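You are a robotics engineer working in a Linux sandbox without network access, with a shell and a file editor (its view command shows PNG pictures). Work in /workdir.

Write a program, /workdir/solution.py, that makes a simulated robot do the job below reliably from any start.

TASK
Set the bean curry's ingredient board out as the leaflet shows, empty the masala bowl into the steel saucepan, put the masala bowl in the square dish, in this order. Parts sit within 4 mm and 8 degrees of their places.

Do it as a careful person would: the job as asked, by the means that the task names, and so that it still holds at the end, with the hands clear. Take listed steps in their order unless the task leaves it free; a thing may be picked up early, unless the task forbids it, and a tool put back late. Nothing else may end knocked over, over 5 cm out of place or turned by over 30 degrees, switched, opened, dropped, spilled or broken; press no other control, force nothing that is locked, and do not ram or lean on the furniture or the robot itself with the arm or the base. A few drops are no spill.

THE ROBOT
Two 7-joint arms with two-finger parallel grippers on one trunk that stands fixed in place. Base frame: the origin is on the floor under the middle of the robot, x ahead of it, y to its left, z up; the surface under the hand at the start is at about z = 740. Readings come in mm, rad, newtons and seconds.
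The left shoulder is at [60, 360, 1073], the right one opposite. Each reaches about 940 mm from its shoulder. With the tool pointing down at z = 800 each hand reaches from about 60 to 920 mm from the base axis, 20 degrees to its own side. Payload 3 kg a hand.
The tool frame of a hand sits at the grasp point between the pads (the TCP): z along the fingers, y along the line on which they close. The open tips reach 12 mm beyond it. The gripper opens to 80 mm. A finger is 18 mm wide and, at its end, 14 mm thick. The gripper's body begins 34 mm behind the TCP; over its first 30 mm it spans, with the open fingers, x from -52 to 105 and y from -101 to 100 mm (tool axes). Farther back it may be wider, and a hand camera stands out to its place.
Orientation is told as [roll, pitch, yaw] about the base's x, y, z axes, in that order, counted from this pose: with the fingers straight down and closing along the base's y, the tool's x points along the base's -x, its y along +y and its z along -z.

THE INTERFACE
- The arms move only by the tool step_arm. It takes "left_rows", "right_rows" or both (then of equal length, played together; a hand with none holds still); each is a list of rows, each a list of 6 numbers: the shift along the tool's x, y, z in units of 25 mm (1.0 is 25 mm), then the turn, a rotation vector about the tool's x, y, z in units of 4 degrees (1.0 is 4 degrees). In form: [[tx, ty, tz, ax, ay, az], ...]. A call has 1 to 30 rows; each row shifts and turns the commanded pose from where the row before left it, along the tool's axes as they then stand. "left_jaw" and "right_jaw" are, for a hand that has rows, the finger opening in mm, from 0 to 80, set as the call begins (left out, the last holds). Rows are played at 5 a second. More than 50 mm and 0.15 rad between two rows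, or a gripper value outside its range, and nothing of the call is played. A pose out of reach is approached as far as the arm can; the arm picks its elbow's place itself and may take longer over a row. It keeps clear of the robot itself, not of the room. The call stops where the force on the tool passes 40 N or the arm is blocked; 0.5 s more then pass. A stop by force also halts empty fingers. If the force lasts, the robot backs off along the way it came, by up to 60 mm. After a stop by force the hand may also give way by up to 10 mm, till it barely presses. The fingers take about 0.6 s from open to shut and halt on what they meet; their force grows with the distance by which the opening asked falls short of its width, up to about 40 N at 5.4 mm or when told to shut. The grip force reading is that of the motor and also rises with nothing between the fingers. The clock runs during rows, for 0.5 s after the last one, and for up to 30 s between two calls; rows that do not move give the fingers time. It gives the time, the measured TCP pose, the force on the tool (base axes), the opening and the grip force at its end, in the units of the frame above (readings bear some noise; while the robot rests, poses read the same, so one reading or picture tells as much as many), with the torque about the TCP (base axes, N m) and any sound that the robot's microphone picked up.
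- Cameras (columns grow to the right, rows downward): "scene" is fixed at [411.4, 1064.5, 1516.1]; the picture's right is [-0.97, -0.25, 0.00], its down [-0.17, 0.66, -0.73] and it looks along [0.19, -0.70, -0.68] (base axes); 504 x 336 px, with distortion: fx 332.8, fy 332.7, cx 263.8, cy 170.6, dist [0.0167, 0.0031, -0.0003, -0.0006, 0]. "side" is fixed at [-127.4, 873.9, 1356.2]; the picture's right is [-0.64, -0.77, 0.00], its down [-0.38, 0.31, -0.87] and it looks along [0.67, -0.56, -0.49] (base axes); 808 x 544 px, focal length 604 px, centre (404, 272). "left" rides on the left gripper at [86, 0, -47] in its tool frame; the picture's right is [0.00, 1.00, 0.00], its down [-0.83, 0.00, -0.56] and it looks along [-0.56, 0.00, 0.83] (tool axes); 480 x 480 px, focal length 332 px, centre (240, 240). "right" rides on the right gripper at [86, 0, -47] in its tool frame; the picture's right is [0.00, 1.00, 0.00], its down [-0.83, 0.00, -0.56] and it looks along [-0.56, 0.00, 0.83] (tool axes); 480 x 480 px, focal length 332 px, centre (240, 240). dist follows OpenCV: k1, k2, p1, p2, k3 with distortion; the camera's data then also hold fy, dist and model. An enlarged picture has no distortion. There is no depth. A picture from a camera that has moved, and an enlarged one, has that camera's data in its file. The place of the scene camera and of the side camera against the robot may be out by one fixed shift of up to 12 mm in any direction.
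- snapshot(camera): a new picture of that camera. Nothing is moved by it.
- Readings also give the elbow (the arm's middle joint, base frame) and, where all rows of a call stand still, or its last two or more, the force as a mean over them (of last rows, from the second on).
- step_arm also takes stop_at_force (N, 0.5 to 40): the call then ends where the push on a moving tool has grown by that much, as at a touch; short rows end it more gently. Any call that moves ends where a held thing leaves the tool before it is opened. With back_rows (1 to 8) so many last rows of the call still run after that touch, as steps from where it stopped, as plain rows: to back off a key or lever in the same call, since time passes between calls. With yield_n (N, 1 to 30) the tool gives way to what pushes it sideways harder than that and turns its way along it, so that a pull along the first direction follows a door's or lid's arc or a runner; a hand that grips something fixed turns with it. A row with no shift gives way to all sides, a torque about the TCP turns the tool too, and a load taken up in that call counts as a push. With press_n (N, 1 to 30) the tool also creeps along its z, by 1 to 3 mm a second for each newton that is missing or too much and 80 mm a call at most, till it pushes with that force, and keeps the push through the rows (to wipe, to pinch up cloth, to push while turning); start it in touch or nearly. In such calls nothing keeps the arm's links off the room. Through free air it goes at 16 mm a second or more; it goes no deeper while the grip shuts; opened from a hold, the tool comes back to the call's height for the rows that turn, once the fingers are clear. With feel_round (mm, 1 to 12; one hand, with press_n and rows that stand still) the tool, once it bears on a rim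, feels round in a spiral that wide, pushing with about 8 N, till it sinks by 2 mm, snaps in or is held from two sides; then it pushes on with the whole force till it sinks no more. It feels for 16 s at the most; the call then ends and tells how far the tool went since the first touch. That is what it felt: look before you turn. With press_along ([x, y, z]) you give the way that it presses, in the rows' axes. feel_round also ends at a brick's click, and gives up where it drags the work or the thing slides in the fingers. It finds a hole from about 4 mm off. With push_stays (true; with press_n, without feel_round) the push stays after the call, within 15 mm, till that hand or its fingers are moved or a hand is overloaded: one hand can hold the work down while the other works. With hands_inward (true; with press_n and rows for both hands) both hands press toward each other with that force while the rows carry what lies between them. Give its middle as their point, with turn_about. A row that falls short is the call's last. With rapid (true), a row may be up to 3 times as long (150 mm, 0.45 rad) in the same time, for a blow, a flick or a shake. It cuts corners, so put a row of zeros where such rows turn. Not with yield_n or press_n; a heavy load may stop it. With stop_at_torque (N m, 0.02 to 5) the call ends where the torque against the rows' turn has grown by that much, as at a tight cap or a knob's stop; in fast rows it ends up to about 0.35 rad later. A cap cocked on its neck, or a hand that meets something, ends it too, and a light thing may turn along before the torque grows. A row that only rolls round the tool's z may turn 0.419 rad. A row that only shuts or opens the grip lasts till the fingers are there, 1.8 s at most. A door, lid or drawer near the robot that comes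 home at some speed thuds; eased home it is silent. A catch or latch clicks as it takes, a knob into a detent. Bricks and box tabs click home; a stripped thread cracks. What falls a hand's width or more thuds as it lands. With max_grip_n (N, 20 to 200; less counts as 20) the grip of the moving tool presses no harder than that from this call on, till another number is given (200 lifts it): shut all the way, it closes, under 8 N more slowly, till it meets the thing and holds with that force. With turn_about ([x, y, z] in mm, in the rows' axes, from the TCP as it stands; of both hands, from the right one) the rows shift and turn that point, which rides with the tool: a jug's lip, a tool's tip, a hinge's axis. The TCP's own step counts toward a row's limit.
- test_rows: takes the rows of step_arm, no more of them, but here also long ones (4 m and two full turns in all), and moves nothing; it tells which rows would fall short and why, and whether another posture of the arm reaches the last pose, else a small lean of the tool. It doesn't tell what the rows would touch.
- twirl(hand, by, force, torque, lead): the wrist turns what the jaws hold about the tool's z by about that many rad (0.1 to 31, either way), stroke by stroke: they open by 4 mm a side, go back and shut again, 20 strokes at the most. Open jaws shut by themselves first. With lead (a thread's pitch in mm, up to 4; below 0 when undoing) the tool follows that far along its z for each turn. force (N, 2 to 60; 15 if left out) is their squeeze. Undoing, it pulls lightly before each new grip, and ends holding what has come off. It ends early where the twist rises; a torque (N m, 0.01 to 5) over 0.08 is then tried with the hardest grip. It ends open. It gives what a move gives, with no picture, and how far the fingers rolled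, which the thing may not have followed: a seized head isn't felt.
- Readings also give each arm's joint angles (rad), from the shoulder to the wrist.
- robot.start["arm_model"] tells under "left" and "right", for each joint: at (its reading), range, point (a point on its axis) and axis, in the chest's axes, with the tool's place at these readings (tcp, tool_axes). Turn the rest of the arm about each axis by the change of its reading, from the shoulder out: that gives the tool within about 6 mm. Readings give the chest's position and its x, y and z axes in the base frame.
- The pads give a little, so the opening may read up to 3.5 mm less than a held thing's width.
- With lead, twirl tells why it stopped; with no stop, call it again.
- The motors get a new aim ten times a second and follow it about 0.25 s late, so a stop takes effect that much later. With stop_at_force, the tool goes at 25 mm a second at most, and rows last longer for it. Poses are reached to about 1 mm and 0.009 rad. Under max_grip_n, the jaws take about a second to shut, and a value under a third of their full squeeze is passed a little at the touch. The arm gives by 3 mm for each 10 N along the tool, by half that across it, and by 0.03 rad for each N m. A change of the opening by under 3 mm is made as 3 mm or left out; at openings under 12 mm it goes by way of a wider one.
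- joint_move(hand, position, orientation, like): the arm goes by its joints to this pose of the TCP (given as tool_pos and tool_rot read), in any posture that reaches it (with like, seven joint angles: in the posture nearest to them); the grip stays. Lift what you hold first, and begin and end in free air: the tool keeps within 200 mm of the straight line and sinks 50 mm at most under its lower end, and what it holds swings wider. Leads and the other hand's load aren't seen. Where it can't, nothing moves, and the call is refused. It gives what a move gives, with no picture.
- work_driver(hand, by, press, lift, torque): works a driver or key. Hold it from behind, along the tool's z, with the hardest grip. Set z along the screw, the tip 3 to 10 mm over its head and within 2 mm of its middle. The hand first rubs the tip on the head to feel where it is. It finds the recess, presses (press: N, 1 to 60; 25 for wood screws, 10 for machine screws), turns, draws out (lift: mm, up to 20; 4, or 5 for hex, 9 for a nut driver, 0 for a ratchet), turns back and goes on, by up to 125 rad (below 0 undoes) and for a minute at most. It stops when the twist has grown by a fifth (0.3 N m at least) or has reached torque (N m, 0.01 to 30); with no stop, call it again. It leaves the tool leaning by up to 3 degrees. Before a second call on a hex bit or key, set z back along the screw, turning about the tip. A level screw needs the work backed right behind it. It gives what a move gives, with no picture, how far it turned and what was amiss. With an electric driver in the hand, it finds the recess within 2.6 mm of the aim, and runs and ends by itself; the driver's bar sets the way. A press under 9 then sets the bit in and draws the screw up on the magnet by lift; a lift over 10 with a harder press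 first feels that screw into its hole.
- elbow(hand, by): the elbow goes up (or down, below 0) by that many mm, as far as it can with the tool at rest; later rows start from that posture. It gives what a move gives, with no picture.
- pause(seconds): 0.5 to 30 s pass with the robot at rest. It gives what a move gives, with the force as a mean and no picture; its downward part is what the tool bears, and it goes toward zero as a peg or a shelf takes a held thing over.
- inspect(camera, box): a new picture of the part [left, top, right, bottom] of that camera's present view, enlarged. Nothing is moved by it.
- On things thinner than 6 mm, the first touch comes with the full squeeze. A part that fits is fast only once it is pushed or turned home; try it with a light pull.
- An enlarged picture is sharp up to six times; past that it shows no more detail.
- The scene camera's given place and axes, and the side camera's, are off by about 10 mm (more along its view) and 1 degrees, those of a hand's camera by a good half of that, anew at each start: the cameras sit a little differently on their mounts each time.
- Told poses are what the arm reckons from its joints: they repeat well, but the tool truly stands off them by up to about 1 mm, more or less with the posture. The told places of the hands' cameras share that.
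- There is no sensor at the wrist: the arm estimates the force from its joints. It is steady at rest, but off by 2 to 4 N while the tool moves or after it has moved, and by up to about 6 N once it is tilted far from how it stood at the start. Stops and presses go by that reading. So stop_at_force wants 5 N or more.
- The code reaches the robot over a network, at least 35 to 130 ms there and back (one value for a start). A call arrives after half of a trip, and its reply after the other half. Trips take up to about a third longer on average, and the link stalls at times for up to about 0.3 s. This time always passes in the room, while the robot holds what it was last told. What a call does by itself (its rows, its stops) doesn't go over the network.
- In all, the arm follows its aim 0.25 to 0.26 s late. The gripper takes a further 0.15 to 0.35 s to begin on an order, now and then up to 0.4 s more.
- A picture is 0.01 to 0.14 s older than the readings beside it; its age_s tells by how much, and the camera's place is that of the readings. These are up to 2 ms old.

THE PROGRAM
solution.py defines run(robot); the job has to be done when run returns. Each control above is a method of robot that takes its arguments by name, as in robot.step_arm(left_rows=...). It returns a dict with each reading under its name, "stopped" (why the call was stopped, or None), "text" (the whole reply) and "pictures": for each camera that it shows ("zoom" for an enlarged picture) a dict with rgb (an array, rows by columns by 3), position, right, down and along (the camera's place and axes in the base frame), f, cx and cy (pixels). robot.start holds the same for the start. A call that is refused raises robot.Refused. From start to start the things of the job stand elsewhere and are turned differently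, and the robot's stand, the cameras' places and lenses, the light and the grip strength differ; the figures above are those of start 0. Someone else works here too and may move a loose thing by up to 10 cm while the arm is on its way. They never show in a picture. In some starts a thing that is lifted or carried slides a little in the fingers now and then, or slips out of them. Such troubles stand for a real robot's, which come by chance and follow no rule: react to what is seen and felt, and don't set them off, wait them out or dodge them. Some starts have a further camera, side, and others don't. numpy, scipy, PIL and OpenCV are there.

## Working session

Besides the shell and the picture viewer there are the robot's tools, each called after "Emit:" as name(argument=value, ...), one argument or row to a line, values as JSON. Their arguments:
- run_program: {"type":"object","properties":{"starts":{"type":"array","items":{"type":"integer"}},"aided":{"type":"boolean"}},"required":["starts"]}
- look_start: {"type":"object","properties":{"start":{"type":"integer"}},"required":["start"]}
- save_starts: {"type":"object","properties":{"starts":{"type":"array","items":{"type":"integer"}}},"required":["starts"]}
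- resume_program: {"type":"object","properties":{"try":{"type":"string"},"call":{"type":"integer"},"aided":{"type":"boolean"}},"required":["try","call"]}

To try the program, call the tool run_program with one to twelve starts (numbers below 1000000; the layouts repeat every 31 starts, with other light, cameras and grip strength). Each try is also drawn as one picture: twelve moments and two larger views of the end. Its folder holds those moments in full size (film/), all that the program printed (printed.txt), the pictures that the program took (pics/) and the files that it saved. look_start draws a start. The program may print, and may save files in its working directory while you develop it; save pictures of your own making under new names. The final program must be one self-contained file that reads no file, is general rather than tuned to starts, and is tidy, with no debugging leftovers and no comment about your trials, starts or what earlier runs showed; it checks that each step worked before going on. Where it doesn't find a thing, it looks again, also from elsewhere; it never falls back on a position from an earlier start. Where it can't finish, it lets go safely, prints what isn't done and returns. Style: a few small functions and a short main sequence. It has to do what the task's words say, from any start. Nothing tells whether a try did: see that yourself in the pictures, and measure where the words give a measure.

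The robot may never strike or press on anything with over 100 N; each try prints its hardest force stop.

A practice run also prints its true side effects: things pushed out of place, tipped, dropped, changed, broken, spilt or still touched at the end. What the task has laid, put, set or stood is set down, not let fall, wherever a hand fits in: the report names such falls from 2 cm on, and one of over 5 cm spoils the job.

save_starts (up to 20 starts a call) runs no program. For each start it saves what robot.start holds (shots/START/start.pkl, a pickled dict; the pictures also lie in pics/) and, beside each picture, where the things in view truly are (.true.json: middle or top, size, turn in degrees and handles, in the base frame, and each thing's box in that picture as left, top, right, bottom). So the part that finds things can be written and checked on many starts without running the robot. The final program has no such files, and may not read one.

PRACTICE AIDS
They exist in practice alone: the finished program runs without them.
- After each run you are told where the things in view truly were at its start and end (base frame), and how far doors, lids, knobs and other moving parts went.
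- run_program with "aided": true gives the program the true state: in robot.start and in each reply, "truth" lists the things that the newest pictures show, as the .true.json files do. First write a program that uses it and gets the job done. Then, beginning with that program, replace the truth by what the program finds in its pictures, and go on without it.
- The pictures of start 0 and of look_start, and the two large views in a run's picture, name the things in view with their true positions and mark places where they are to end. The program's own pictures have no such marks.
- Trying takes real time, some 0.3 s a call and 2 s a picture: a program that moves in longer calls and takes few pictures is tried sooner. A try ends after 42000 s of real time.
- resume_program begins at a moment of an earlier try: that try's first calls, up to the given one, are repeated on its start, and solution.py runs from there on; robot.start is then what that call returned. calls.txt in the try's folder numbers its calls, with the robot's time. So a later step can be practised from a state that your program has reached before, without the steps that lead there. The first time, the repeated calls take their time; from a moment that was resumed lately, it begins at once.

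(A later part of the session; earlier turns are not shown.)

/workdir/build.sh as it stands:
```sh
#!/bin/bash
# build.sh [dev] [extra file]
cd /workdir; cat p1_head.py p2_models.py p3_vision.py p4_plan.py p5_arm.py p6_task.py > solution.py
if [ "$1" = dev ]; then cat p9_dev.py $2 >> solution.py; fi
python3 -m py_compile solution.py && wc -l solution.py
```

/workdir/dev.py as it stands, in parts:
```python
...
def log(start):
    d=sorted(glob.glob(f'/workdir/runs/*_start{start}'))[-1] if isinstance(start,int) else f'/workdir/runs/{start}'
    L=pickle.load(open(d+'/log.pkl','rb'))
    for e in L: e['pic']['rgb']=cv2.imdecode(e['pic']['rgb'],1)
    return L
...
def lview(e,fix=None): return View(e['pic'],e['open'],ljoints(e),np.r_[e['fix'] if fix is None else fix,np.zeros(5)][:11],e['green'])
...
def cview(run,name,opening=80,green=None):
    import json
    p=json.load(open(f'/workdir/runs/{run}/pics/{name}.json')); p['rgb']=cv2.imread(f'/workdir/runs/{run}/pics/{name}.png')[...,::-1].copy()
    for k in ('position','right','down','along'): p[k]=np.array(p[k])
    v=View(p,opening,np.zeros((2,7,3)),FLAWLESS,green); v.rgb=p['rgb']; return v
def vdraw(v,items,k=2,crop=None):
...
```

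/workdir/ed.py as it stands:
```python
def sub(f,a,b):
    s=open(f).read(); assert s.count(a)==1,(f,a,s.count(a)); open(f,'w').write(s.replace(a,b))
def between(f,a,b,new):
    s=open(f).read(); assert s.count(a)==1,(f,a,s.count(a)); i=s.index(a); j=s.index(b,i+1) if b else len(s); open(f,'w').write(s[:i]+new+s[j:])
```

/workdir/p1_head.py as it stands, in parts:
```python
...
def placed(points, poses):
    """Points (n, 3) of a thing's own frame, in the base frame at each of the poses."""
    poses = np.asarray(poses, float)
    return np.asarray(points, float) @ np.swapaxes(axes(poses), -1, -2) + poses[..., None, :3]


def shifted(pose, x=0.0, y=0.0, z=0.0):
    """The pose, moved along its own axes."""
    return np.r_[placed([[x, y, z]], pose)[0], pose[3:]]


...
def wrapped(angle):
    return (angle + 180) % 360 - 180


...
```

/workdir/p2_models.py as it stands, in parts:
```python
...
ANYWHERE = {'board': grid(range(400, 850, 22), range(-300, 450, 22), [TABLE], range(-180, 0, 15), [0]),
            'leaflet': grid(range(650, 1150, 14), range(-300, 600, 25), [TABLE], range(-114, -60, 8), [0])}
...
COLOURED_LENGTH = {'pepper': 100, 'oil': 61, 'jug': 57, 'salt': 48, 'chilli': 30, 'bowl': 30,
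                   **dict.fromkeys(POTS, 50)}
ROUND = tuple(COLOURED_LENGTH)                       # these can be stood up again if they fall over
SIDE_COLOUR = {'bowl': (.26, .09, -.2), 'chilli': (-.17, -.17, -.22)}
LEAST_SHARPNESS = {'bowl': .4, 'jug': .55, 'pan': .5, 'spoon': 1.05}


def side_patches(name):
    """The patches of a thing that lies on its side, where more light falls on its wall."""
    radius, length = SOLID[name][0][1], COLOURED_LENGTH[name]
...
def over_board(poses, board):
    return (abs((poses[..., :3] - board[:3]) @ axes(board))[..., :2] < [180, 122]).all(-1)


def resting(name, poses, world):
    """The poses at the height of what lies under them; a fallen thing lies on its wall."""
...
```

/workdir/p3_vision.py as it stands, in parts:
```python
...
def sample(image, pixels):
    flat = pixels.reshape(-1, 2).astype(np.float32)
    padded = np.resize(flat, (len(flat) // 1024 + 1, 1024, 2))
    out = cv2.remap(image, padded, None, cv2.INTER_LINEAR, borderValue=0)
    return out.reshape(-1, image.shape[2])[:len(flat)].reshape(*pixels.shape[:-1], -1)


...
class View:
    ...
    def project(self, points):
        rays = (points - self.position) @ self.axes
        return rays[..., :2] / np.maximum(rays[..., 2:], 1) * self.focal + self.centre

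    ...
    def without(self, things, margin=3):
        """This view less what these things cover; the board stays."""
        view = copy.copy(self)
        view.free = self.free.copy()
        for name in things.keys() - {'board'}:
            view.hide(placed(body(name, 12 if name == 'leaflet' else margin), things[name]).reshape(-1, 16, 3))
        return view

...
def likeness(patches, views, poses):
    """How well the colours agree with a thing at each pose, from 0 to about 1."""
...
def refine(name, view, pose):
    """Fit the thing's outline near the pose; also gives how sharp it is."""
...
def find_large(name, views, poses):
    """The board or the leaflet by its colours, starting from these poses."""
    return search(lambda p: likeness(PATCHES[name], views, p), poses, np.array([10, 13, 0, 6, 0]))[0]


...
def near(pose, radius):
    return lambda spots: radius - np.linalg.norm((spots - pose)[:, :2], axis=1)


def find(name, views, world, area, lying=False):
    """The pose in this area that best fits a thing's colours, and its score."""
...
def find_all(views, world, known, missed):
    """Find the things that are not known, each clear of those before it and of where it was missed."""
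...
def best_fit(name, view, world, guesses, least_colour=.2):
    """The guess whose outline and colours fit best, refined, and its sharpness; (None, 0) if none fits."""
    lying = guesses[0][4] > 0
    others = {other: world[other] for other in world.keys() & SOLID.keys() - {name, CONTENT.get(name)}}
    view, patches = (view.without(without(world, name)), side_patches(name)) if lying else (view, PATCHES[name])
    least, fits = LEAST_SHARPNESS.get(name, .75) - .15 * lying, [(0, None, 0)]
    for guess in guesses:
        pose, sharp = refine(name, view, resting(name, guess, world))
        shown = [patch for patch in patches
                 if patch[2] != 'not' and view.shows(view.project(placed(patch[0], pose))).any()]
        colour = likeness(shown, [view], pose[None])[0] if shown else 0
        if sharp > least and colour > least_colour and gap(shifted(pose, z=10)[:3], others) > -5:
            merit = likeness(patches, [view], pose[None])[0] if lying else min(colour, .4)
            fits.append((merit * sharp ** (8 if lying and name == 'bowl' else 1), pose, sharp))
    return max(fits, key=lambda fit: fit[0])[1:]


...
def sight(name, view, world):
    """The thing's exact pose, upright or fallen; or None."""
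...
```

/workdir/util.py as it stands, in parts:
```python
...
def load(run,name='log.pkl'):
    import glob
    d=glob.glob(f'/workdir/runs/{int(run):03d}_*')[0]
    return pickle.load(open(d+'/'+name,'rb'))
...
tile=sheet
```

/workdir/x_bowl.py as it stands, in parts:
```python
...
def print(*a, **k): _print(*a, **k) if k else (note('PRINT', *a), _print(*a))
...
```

View /workdir/v/a.png

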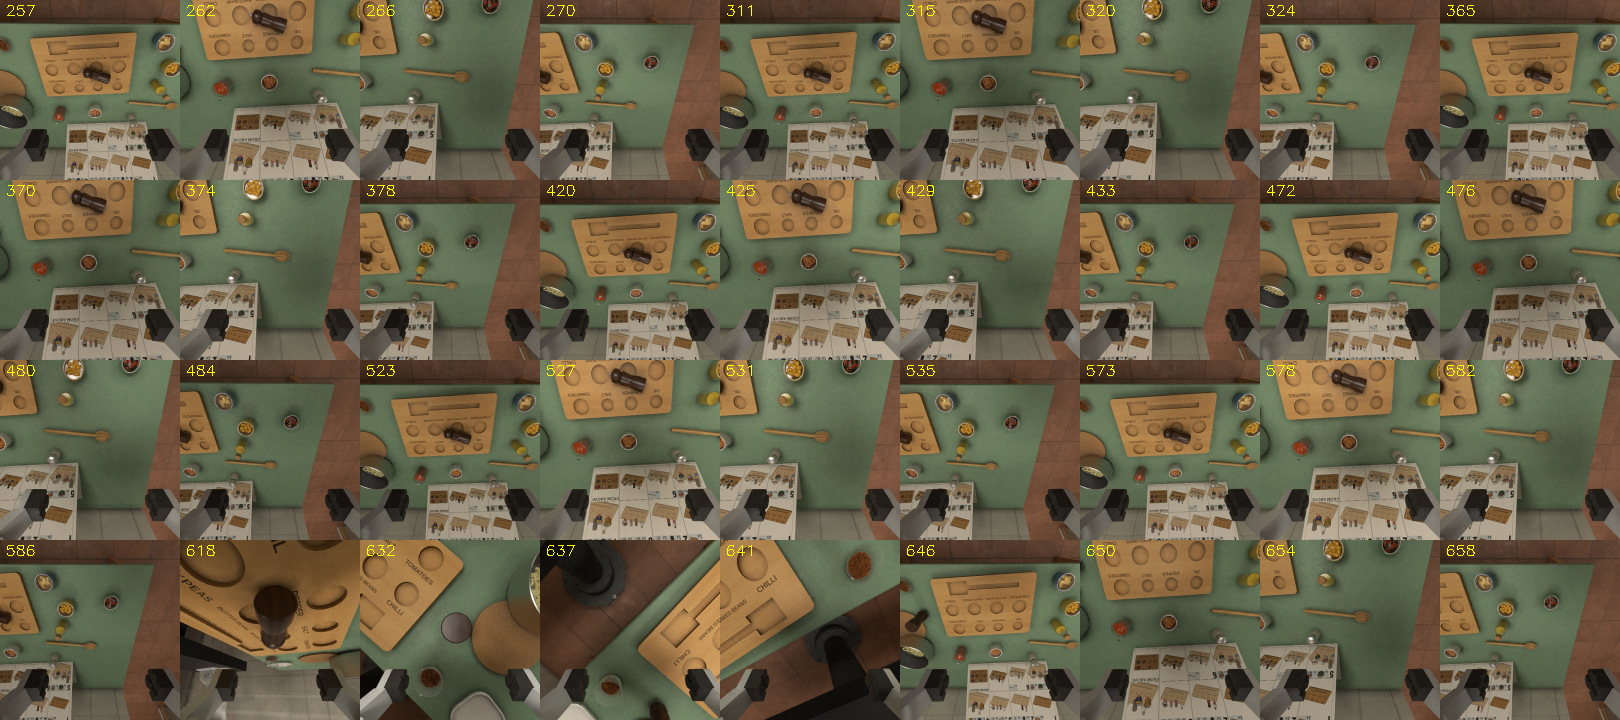

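```bash
cd /workdir && cat > t3.py <<'E'
from dev import *
import re
C=[]
for d in sorted(glob.glob('runs/02[0-9]_*')+glob.glob('runs/03[0234]_*')):
    try: L=log(d[5:]); lines=open(d+'/notes.txt').readlines()
    except Exception: continue
    cnt={}
    for l in lines:
        m=re.match(r'\S+ sight (\d+) ([a-z ]+?) (\[|None)',l)
        if not m or m[2] not in ('pepper','oil','jug','salt'): continue
        e=L[int(m[1])]; n=m[2]; T=e.get('truth',{}).get(n)
        if T is None or len(T)<5 or e['tag']!='look_at' or T[4]<60 or T[2]<700 or 'q' not in e: continue
        v=lview(e); v.rgb=e['pic']['rgb']
        key=(n,tuple((T[:2]/15).round()))
        if not (abs(v.project(T[:3])-240)<170).all() or cnt.get(key,0)>=2: continue
        cnt[key]=cnt.get(key,0)+1
        C.append((d[5:],n,v,{k:np.r_[p,0][:5] for k,p in e['world'].items()},T[:3]))
run='039_start213'; g=cview(run,'111_left').green
for n in ('130_left','134_left','140_left'):
    C.append((run,'pepper',cview(run,n,80,g),{'board':np.array([541,148,740,-87,0.]),'leaflet':np.array([860,150,740,-87,0.]),'pepper':np.array([599,240,751,0,0.]),'baked beans':np.array([747,190,740,0,0.])},np.array([555,190,778.])))
pickle.dump(C,open('lie_cases.pkl','wb'))
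from collections import Counter; print(Counter(c[1] for c in C))
# all refined guesses near the true middle
R=[]
for run,n,v,W,T in C:
    cl=v.without(without(W,n)); P=side_patches(n); h={'pepper':55,'oil':57,'jug':38,'salt':36}[n]; F=[]
    for yaw in range(0,360,30):
        q,sh=refine(n,cl,resting(n,shifted(np.r_[T,yaw,90],z=-h),W)); F.append((sh,q))
    sh,q=max(F,key=lambda f:f[0]); R.append(F)
    print(run[-8:],n,'board' if T[2]>770 else '',q[3].round()%360,round(sh,2),likeness(P[:1],[cl],q[None]).round(2),np.median(sample(v.tint,v.project(placed(P[0][0],q))),0).round(2))
print({n:np.round(side_patches(n)[0][1],2) for n in ('pepper','oil','jug','salt')})
E
time python3 t3.py | sort -k2,2 -s
```

```text
Counter({'pepper': 17, 'oil': 11, 'jug': 10, 'salt': 7})
{'pepper': array([ 0.32, -0.03, -0.68]), 'oil': array([ 0.32, -0.52,  0.04]), 'jug': array([ 0.52,  0.02, -0.08]), 'salt': array([0.24, 0.11, 0.29])}
_start96 jug  315.0 0.65 [0.5] [ 0.61  0.02 -0.11]
_start96 jug  315.0 1.01 [0.3] [0.41 0.1  0.07]
_start96 jug  90.0 0.73 [0.69] [ 0.54  0.03 -0.25]
_start97 jug board 334.0 0.55 [0.62] [ 0.5   0.05 -0.12]
_start97 jug board 333.0 0.68 [0.83] [ 0.48  0.08 -0.14]
_start98 jug  302.0 0.53 [0.74] [ 0.58  0.01 -0.2 ]
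_start98 jug  299.0 0.57 [0.71] [ 0.52  0.04 -0.2 ]
_start98 jug  102.0 0.72 [0.54] [ 0.55  0.04 -0.15]
_start99 jug  51.0 0.52 [0.73] [ 0.47  0.06 -0.07]
_start99 jug  52.0 0.51 [0.51] [ 0.46  0.05 -0.17]
_start96 oil  220.0 1.04 [0.33] [ 0.29 -0.3   0.  ]
_start96 oil  90.0 0.97 [0.79] [ 0.3  -0.59  0.05]
_start97 oil  260.0 0.99 [0.53] [ 0.3  -0.58  0.05]
_start98 oil  239.0 0.85 [0.79] [ 0.31 -0.42 -0.01]
_start99 oil board 332.0 0.52 [0.89] [ 0.3  -0.56  0.11]
_start99 oil board 334.0 0.48 [0.83] [ 0.31 -0.49  0.18]
_start99 oil board 273.0 0.52 [0.9] [ 0.3  -0.51 -0.01]
_start99 oil board 273.0 0.52 [0.9] [ 0.3  -0.53 -0.03]
_start99 oil  271.0 0.83 [0.59] [ 0.31 -0.65 -0.06]
_start99 oil  90.0 0.91 [0.74] [ 0.31 -0.64 -0.04]
_start99 oil  91.0 0.86 [0.61] [ 0.3  -0.5   0.01]
_start96 pepper  299.0 1.11 [0.41] [ 0.4   0.   -0.99]
_start96 pepper  91.0 1.13 [0.35] [ 0.43 -0.05 -0.91]
_start96 pepper  91.0 1.12 [0.34] [ 0.45 -0.01 -0.9 ]
_start98 pepper  5.0 0.68 [0.52] [ 0.38 -0.01 -0.85]
_start98 pepper  8.0 0.67 [0.55] [ 0.35  0.04 -0.66]
_start99 pepper  193.0 0.87 [0.4] [ 0.37  0.07 -0.79]
_start99 pepper  194.0 0.87 [0.52] [ 0.4   0.02 -0.87]
start100 pepper  179.0 0.97 [0.52] [ 0.36  0.02 -0.69]
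start100 pepper  180.0 0.75 [0.55] [ 0.35  0.01 -0.88]
start100 pepper  267.0 0.98 [0.44] [ 0.38 -0.01 -0.89]
start101 pepper  1.0 0.93 [0.42] [ 0.38  0.04 -0.9 ]
start101 pepper  1.0 0.88 [0.36] [ 0.4  -0.02 -0.93]
_start98 pepper board 350.0 1.04 [0.41] [ 0.4   0.06 -0.61]
_start98 pepper  271.0 1.09 [0.31] [ 0.4  -0.03 -0.95]
start213 pepper board 252.0 1.19 [0.22] [ 0.46 -0.04 -0.57]
start213 pepper board 253.0 1.05 [0.21] [ 0.47 -0.06 -0.63]
start213 pepper board 252.0 1.19 [0.33] [ 0.45 -0.04 -0.73]
_start96 salt  220.0 1.26 [0.92] [0.21 0.12 0.17]
_start96 salt  221.0 1.44 [0.78] [0.21 0.12 0.42]
_start96 salt  269.0 1.35 [0.92] [0.21 0.12 0.44]
_start98 salt  338.0 1.23 [0.92] [0.21 0.11 0.48]
_start98 salt  90.0 1.23 [0.86] [0.21 0.12 0.49]
_start99 salt  33.0 1.04 [0.93] [0.22 0.13 0.48]
_start99 salt  31.0 1.12 [0.93] [0.22 0.12 0.44]
real	0m57.659s
user	0m56.971s
sys	0m1.546s
```

```bash
cd /workdir && python3 - <<'E'
from ed import *
sub('p2_models.py',"SIDE_COLOUR = {'bowl'","SIDE_COLOUR = {'pepper': (.41, 0, -.8), 'bowl'")
E
cat > t4.py <<'E'
from dev import *
C=pickle.load(open('lie_cases.pkl','rb')); ims=[]
for i,(run,n,v,W,T) in enumerate(C):
    if n not in('pepper','oil'): continue
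    cl=v.without(without(W,n)); P=side_patches(n); mid=COLOURED_LENGTH[n]/2; F=[]
    spot=shifted(find(n,[cl],W,near(np.r_[T,0,0],60),True)[0],z=mid)
    for yaw in range(0,360,30):
        q,sh=refine(n,cl,resting(n,shifted(np.r_[spot[:3],yaw,90],z=-mid),W)); F.append((sh,likeness(P,[cl],q[None])[0],q))
    out=[]
    for ex in (1,3,8):
        b=max(F,key=lambda f:f[1]*f[0]**ex); o=max([f for f in F if abs(wrapped(f[2][3]-b[2][3]))>90],key=lambda f:f[1]*f[0]**ex)
        out.append(f"{b[2][3]%360:.0f} ({b[0]:.2f},{b[1]:.2f})/({o[0]:.2f},{o[1]:.2f})")
        if ex==3: im=vdraw(v,[(n,b[2],(255,0,255))],2,T); im=cv2.resize(im,(240,240),interpolation=cv2.INTER_AREA); cv2.putText(im,str(i),(4,16),0,.6,(255,255,0),2); ims.append(im)
    print(i,n,*out,sep=' | ')
tile(ims,7,'a')
E
python3 t4.py
```

```text
0 | pepper | 300 (1.04,0.47)/(0.77,0.50) | 300 (1.04,0.47)/(0.77,0.50) | 300 (1.04,0.47)/(0.77,0.50)
1 | pepper | 91 (1.13,0.57)/(0.88,0.60) | 91 (1.13,0.57)/(0.88,0.60) | 91 (1.13,0.57)/(0.88,0.60)
2 | pepper | 91 (1.11,0.60)/(0.88,0.61) | 91 (1.11,0.60)/(0.88,0.61) | 91 (1.11,0.60)/(0.88,0.61)
3 | oil | 219 (1.04,0.33)/(0.71,0.32) | 219 (1.04,0.33)/(0.71,0.32) | 219 (1.04,0.33)/(0.71,0.32)
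4 | oil | 90 (0.97,0.79)/(0.64,0.79) | 90 (0.97,0.79)/(0.64,0.79) | 90 (0.97,0.79)/(0.64,0.79)
11 | oil | 260 (0.99,0.53)/(0.78,0.52) | 260 (0.99,0.53)/(0.78,0.52) | 260 (0.99,0.53)/(0.78,0.52)
14 | pepper | 181 (0.76,0.52)/(0.65,0.59) | 181 (0.76,0.52)/(0.65,0.59) | 181 (0.76,0.52)/(0.65,0.59)
15 | pepper | 183 (0.59,0.51)/(0.63,0.43) | 8 (0.63,0.43)/(0.59,0.51) | 14 (0.65,0.38)/(0.59,0.51)
16 | oil | 239 (0.85,0.78)/(0.57,0.80) | 239 (0.85,0.78)/(0.57,0.80) | 239 (0.85,0.78)/(0.57,0.80)
22 | pepper | 197 (0.70,0.72)/(0.62,0.61) | 193 (0.88,0.56)/(0.62,0.61) | 193 (0.88,0.56)/(0.65,0.49)
23 | pepper | 194 (0.88,0.70)/(0.70,0.61) | 194 (0.88,0.70)/(0.70,0.61) | 194 (0.88,0.70)/(0.71,0.58)
24 | oil | 332 (0.52,0.85)/(0.38,0.87) | 332 (0.52,0.85)/(0.38,0.87) | 332 (0.52,0.85)/(0.47,0.37)
25 | oil | 334 (0.48,0.77)/(0.36,0.77) | 334 (0.48,0.77)/(0.36,0.77) | 334 (0.48,0.77)/(0.36,0.77)
26 | oil | 92 (0.78,0.81)/(0.49,0.49) | 92 (0.78,0.81)/(0.49,0.49) | 92 (0.78,0.81)/(0.49,0.49)
27 | oil | 90 (0.73,0.88)/(0.48,0.90) | 90 (0.73,0.88)/(0.48,0.90) | 90 (0.73,0.88)/(0.48,0.90)
28 | oil | 272 (0.82,0.58)/(0.56,0.52) | 272 (0.82,0.58)/(0.56,0.52) | 272 (0.82,0.58)/(0.56,0.52)
29 | oil | 91 (0.91,0.74)/(0.57,0.70) | 91 (0.91,0.74)/(0.57,0.70) | 91 (0.91,0.74)/(0.57,0.70)
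30 | oil | 91 (0.86,0.59)/(0.55,0.45) | 91 (0.86,0.59)/(0.55,0.45) | 91 (0.86,0.59)/(0.55,0.45)
35 | pepper | 179 (0.97,0.57)/(0.80,0.48) | 179 (0.97,0.57)/(0.80,0.48) | 179 (0.97,0.57)/(0.80,0.48)
36 | pepper | 179 (0.75,0.66)/(0.61,0.58) | 179 (0.75,0.66)/(0.61,0.58) | 179 (0.75,0.66)/(0.61,0.58)
37 | pepper | 267 (0.99,0.55)/(0.68,0.59) | 267 (0.99,0.55)/(0.68,0.59) | 267 (0.99,0.55)/(0.68,0.59)
38 | pepper | 1 (0.94,0.66)/(0.80,0.63) | 1 (0.94,0.66)/(0.80,0.63) | 1 (0.94,0.66)/(0.80,0.63)
39 | pepper | 1 (0.88,0.55)/(0.75,0.62) | 1 (0.88,0.55)/(0.75,0.62) | 1 (0.88,0.55)/(0.75,0.62)
40 | pepper | 350 (1.09,0.54)/(0.82,0.52) | 350 (1.09,0.54)/(0.82,0.52) | 350 (1.09,0.54)/(0.82,0.52)
41 | pepper | 271 (1.09,0.42)/(0.77,0.28) | 271 (1.09,0.42)/(0.77,0.28) | 271 (1.09,0.42)/(0.77,0.28)
42 | pepper | 253 (1.12,0.40)/(1.00,0.33) | 253 (1.12,0.40)/(1.00,0.33) | 253 (1.12,0.40)/(1.00,0.33)
43 | pepper | 251 (0.87,0.47)/(0.83,0.33) | 253 (1.05,0.36)/(0.83,0.33) | 253 (1.05,0.36)/(0.83,0.33)
44 | pepper | 252 (1.20,0.49)/(0.58,0.61) | 252 (1.20,0.49)/(0.74,0.48) | 252 (1.20,0.49)/(0.74,0.48)
```

View /workdir/v/a.png

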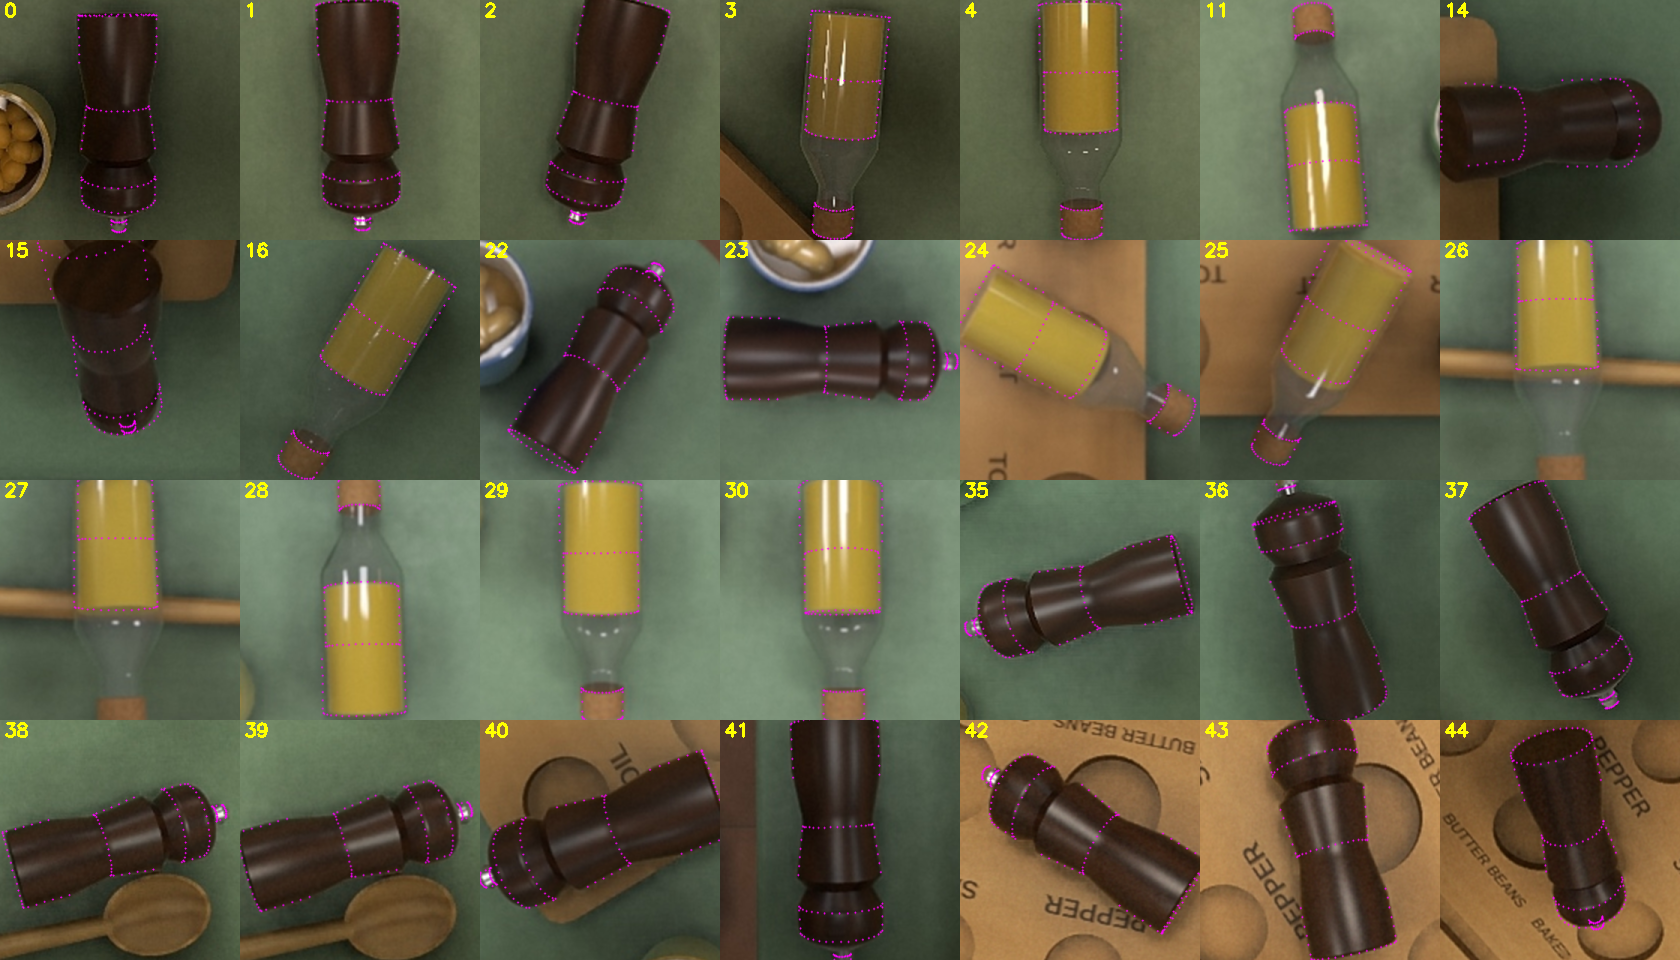

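```bash
cd /workdir && python3 - <<'E'
from ed import *
sub('p2_models.py',"""'spoon': 1.05}
""","""'spoon': 1.05}

# For a fallen thing: how much blunter its outline may be, and how much the outline counts against its colours.
FALLEN_FIT = {**dict.fromkeys(ROUND, (.15, 1)), 'pepper': (.15, 3), 'bowl': (.15, 8), 'oil': (.3, 1)}
""")
sub('p3_vision.py','''    least, fits = LEAST_SHARPNESS.get(name, .75) - .15 * lying, [(0, None, 0)]
''','''    slack, weight = FALLEN_FIT[name] if lying else (0, 1)
    least, fits = LEAST_SHARPNESS.get(name, .75) - slack, [(0, None, 0)]
''')
sub('p3_vision.py',"sharp ** (8 if lying and name == 'bowl' else 1)","sharp ** weight")
E
cat > t5.py <<'E'
from dev import *
import re
run='039_start213'; g=cview(run,'111_left').green
V=[cview(run,n,80,g) for n in ('145_left','150_left','154_left','159_left')]; g=cview(run,'174_right').green
V+=[cview(run,n,80,g) for n in ('165_right','170_right','174_right','178_right')]
W={'board':np.array([541,148,740,-87,0.]),'pepper':np.array([599,240,751,0,0.])}
W['leaflet']=find_large('leaflet',V,ANYWHERE['leaflet'])
print('survey:',find_all(V,W,[],'pepper')['pepper'])
C=pickle.load(open('lie_cases.pkl','rb')); o=[]
for i,(run,n,v,W,T) in enumerate(C):
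    if n in('pepper','oil'):
        p=sight(n,v,W); o.append(f"{i}{n[0]}:"+('-' if p is None else f"{'L' if p[4] else 'U'}{np.linalg.norm((shifted(p,z=56)[:3]-T)[:2]):.0f}@{p[3]%360:.0f}"))
print(*o)
# false alarms: upright pepper and oil, and views where they are absent
bad=n_=0
for d in sorted(glob.glob('runs/026_*')):
    L=log(d[5:])
    for l in open(d+'/notes.txt'):
        m=re.match(r'\S+ sight (\d+) (pepper|oil|salt|chickpeas) \[',l)
        if not m or L[int(m[1])]['tag']!='look_at': continue
        e=L[int(m[1])]; v=lview(e); W={k:np.r_[p,0][:5] for k,p in e['world'].items()}
        if m[2] in('pepper','oil'):
            p=sight(m[2],v,W); n_+=1
            if (p is None or p[4]) and e['truth'][m[2]][4]<20: bad+=1; print('upright missed',d,m[1],m[2],p)
        elif not over_board(W[m[2]],W['board']):
            for n in('pepper','oil'):
                if np.linalg.norm((W[n]-W[m[2]])[:2])<260: continue
                W2={**W,n:W[m[2]]+[60,0,0,0,0]}; p=sight(n,v,W2); n_+=1
                if p is not None: bad+=1; print('ghost',d,m[1],n,p)
print(bad,'of',n_)
E
time python3 t5.py; ./build.sh; awk 'length>120' solution.py
```

```text
survey: [533.5  152.   777.8   68.22  90.66]
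0p:L2@299 1p:L0@91 2p:L1@91 3o:L1@221 4o:L2@90 11o:L1@260 14p:L31@183 15p:L8@8 16o:L1@239 22p:L1@194 23p:L2@194 24o:L3@332 25o:L5@334 26o:L50@91 27o:L50@90 28o:L1@271 29o:L1@91 30o:L1@91 35p:L4@179 36p:L3@180 37p:L2@267 38p:L0@1 39p:L1@1 40p:L2@350 41p:L3@271 42p:L3@253 43p:L7@253 44p:L8@253
ghost runs/026_start149 47 pepper [466.51 444.74 740.     0.     0.  ]
ghost runs/026_start155 37 pepper [765.3  490.05 740.     0.     0.  ]
ghost runs/026_start156 37 pepper [512.5  431.52 740.     0.     0.  ]
ghost runs/026_start157 37 pepper [539.48 542.04 740.     0.     0.  ]
ghost runs/026_start157 47 pepper [588.95 562.79 740.     0.     0.  ]
5 of 81
1422 solution.py
real	2m4.912s
user	2m1.254s
sys	0m7.364s
```

```bash
cd /workdir && cp solution.py sol_v40.txt; for p in p2_models p3_vision p4_plan p6_task; do cp $p.py ${p%%_*}_v40.py; done; grep -c "dev hooks" solution.py
```

```text
0
```

Emit:
run_program(
  starts=[213,189,196],
)

```text
start 213: the program ran to its end; ended at 574 s after 402 calls; force stops 0; side effects: none; picture: runs/040_start213/film.png
truly, at the start (base frame, mm): ingredient board middle [541.0, 148.0, 749.0], turned -87.0 degrees; curry spoon middle [726.0, 467.0, 747.0], turned 84.0 degrees; oil cruet middle [608.0, 440.0, 797.0], turned 109.0 degrees; pepper grinder middle [446.0, 492.0, 795.0], turned -69.0 degrees; salt cellar middle [806.0, 377.0, 776.0], turned -113.0 degrees; tomato jug middle [773.0, 22.0, 778.0], turned -14.0 degrees; chickpea pot middle [528.0, 467.0, 765.0], turned -101.0 degrees; butter bean pot middle [434.0, 407.0, 765.0], turned 137.0 degrees; baked bean pot middle [747.0, 190.0, 765.0], turned 22.0 degrees; chilli dish middle [509.0, 633.0, 755.0], turned -164.0 degrees; masala bowl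 middle [453.0, -138.0, 757.0], turned -39.0 degrees; steel saucepan middle [727.0, -251.0, 794.0], turned -106.0 degrees; saucer top [462.0, -271.0, 744.0], turned -98.0 degrees
truly, at the end (base frame, mm): ingredient board middle [541.0, 148.0, 749.0], turned -87.0 degrees; curry spoon middle [454.0, 143.0, 758.0], turned -87.0 degrees; oil cruet middle [616.0, 283.0, 808.0], turned 112.0 degrees; pepper grinder middle [622.0, 200.0, 806.0], turned -106.0 degrees; salt cellar middle [626.0, 123.0, 787.0], turned -89.0 degrees; tomato jug middle [632.0, 22.0, 789.0], turned -87.0 degrees; chickpea pot middle [529.0, 276.0, 776.0], turned -97.0 degrees; butter bean pot middle [534.0, 191.0, 776.0], turned -60.0 degrees; baked bean pot middle [539.0, 105.0, 776.0], turned 36.0 degrees; chilli dish middle [544.0, 19.0, 766.0], turned -31.0 degrees; masala bowl middle [461.0, -271.0, 761.0], turned -39.0 degrees; steel saucepan middle [727.0, -251.0, 794.0], turned -106.0 degrees; saucer top [462.0, -271.0, 744.0], turned -98.0 degrees
Done.

start 189: the program ran to its end; ended at 1538 s after 1002 calls; force stops 0; side effects: none; picture: runs/040_start189/film.png
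truly, at the start (base frame, mm): ingredient board middle [536.0, 10.0, 749.0], turned -90.0 degrees; curry spoon middle [519.0, 229.0, 747.0], turned 0.0 degrees; oil cruet middle [718.0, 131.0, 797.0], turned 172.0 degrees; pepper grinder middle [643.0, 486.0, 795.0], turned 51.0 degrees; salt cellar middle [706.0, 252.0, 776.0], turned 48.0 degrees; tomato jug middle [743.0, -43.0, 778.0], turned -97.0 degrees; chickpea pot middle [607.0, 408.0, 765.0], turned 170.0 degrees; butter bean pot middle [402.0, 350.0, 765.0], turned -113.0 degrees; baked bean pot middle [585.0, 320.0, 765.0], turned 82.0 degrees; chilli dish middle [421.0, 494.0, 755.0], turned -68.0 degrees; masala bowl middle [352.0, -86.0, 757.0], turned 0.0 degrees; steel saucepan middle [793.0, -273.0, 787.0], turned -99.0 degrees; saucer top [428.0, -314.0, 744.0], turned -167.0 degrees
truly, at the end (base frame, mm): ingredient board middle [536.0, 10.0, 749.0], turned -90.0 degrees; curry spoon middle [451.0, 9.0, 758.0], turned -90.0 degrees; oil cruet middle [621.0, 138.0, 808.0], turned 172.0 degrees; pepper grinder middle [621.0, 57.0, 806.0], turned 23.0 degrees; salt cellar middle [620.0, -22.0, 787.0], turned 7.0 degrees; tomato jug middle [619.0, -121.0, 789.0], turned -89.0 degrees; chickpea pot middle [532.0, 138.0, 776.0], turned 88.0 degrees; butter bean pot middle [532.0, 52.0, 776.0], turned 87.0 degrees; baked bean pot middle [533.0, -34.0, 776.0], turned -79.0 degrees; chilli dish middle [532.0, -120.0, 766.0], turned 112.0 degrees; masala bowl middle [395.0, -456.0, 766.0], turned 28.0 degrees; steel saucepan middle [793.0, -273.0, 787.0], turned -99.0 degrees; saucer top [428.0, -314.0, 744.0], turned -167.0 degrees; square dish middle [428.0, -314.0, 746.0], turned -167.0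 degrees
Trouble: the left arm did not get there (stopped in row 5 (left hand): the held thing left the tool; the commanded pose is now the measured one)
Trouble: no longer see the chickpeas at the same place
Trouble: the right arm did not get there (stopped in row 2 (right hand): the arm was blocked (forearm on something outside); the commanded pose is now the measured one)
The bowl has fallen over, so masala may be spilt.
Trouble: could not find the bowl
Trouble: could not find the bowl
Trouble: could not find the bowl
Trouble: could not find the bowl
Trouble: could not find the bowl
Not done: empty the masala bowl, put the bowl in the dish

start 196: the program ran to its end; ended at 603 s after 427 calls; force stops 0; side effects: none; picture: runs/040_start196/film.png
truly, at the start (base frame, mm): ingredient board middle [651.0, 149.0, 749.0], turned -89.0 degrees; curry spoon middle [632.0, 383.0, 747.0], turned -3.0 degrees; oil cruet middle [824.0, 313.0, 797.0], turned 2.0 degrees; pepper grinder middle [570.0, 455.0, 795.0], turned -94.0 degrees; salt cellar middle [525.0, 634.0, 776.0], turned -12.0 degrees; tomato jug middle [844.0, 116.0, 778.0], turned -104.0 degrees; chickpea pot middle [630.0, 550.0, 765.0], turned -90.0 degrees; butter bean pot middle [706.0, 502.0, 765.0], turned -93.0 degrees; baked bean pot middle [823.0, 489.0, 765.0], turned 100.0 degrees; chilli dish middle [517.0, 556.0, 755.0], turned -57.0 degrees; masala bowl middle [550.0, -103.0, 757.0], turned 28.0 degrees; steel saucepan middle [827.0, -180.0, 795.0], turned -12.0 degrees; saucer top [528.0, -237.0, 744.0], turned -106.0 degrees
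truly, at the end (base frame, mm): ingredient board middle [651.0, 149.0, 749.0], turned -89.0 degrees; curry spoon middle [564.0, 145.0, 758.0], turned -89.0 degrees; oil cruet middle [731.0, 279.0, 808.0], turned 4.0 degrees; pepper grinder middle [733.0, 198.0, 806.0], turned -92.0 degrees; salt cellar middle [736.0, 120.0, 787.0], turned -41.0 degrees; tomato jug middle [737.0, 21.0, 789.0], turned -94.0 degrees; chickpea pot middle [643.0, 278.0, 776.0], turned -37.0 degrees; butter bean pot middle [646.0, 191.0, 776.0], turned -52.0 degrees; baked bean pot middle [648.0, 106.0, 776.0], turned 131.0 degrees; chilli dish middle [649.0, 20.0, 766.0], turned 4.0 degrees; masala bowl middle [528.0, -237.0, 761.0], turned 48.0 degrees; steel saucepan middle [827.0, -180.0, 795.0], turned -12.0 degrees; saucer top [528.0, -237.0, 744.0], turned -106.0 degrees
Trouble: the left arm did not get there (stopped in row 14 (left hand): the held thing left the tool; the commanded pose is now the measured one)
Done.
```

```bash
cd /workdir; awk '$0 ~ /./' runs/040_start189/calls.txt | sed -n '1,3p' | cut -c1-200; ls runs/040_start189/film; ls runs/040_start189/pics | grep png | sed -n '72,92p' | tr '\n' ' '; echo; grep -n -B8 -A6 "forearm" runs/033_start96/notes.txt | sed -E 's/ +/ /g' | cut -c1-260 | head -40
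```

```text
1 0.1 s test_rows
2 5.3 s step_arm
3 5.4 s test_rows
00_0s.png
01_49s.png
02_91s.png
03_162s.png
04_237s.png
05_377s.png
06_524s.png
07_762s.png
08_900s.png
09_1110s.png
10_1299s.png
11_1538s.png
313_left.png 318_left.png 322_left.png 326_left.png 335_left.png 339_left.png 347_left.png 352_left.png 356_left.png 366_left.png 370_left.png 378_left.png 382_left.png 387_left.png 396_left.png 400_left.png 409_left.png 413_left.png 414_zoom.png 418_left.png 427_left.png 
217-1780.6 PRINT Trouble: no longer see the bowl at the same place
218-1790.2 sight 199 pan [ 802.8 -207.7 740. 263.4 0. ] T [ 803.2 -208.8 787. -99. 0. ] d [-0.7 0.1] ERR [-0.4 1.1 0. ]
219-1796.6 sight 200 dish [ 428.3 -312.6 740. 12.9 0. ] T [ 428. -314. 744. -167. 0.] d [ 0. -0.4] ERR [0.3 1.4 0. ]
220-1801.0 sight 201 bowl [ 430.8 -490.5 740. 0. 0. ] T [ 430. -492. 757. -53. 0.] d [-0.1 -0.1] ERR [0.8 1.5 0. ]
221-1807.7 sight 202 bowl [ 430.6 -492. 740. 0. 0. ] T [ 430. -492. 757. -53. 0.] d [-0.2 -1.5] ERR [0.6 0. 0. ]
222-1815.1 pick bowl right [ 0. 0. 27. 130. -35.] [ -0. 0. 27.3 130.2 -35.2] 56.5 45.2
223-1815.1 plan_pour 8 [ 811.7 -219.7 925. 126.6 10. ]
224-1825.1 sight 203 pan [ 812.9 -210.6 740. 263.4 0. ] T [ 803.2 -208.8 787. -99. 0. ] d [10.1 -2.9] ERR [ 9.8 -1.8 0. ]
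225:1833.9 play FORCE [ 2.7 -0.5 -1.2] {} stopped in row 2 (right hand): the arm was blocked (forearm on something outside); the commanded pose is now the measured one
226:1833.9 follow [ 811.7 -219.7 955. 126.6 105. ] [ 811.5 -219.1 960. 126.6 105.6] stopped in row 2 (right hand): the arm was blocked (forearm on something outside); the commanded pose is now the measured one []
227:1839.5 PRINT Trouble: the right arm did not get there (stopped in row 2 (right hand): the arm was blocked (forearm on something outside); the commanded pose is now the measured one)
228-1849.7 lower -0.3
229-1852.7 GAVE UP ()
230-1860.9 PRINT Done.
231-1860.9 END pepper[-39.0, -28.0, 777.0, -0.0, 88.0] oil[0.0, -0.0, 808.0, -0.0, 0.0] jug[1.0, -0.0, 789.0, 0.0, 0.0] salt[0.0, -1.0, 787.0, -0.0, 0.0] butter[1.0, -0.0, 776.0, -0.0, 0.0] chickp[1.0, -0.0, 776.0, 0.0, 0.0] chilli[-605.0, -108.0, 766.0, 0.0, 
```

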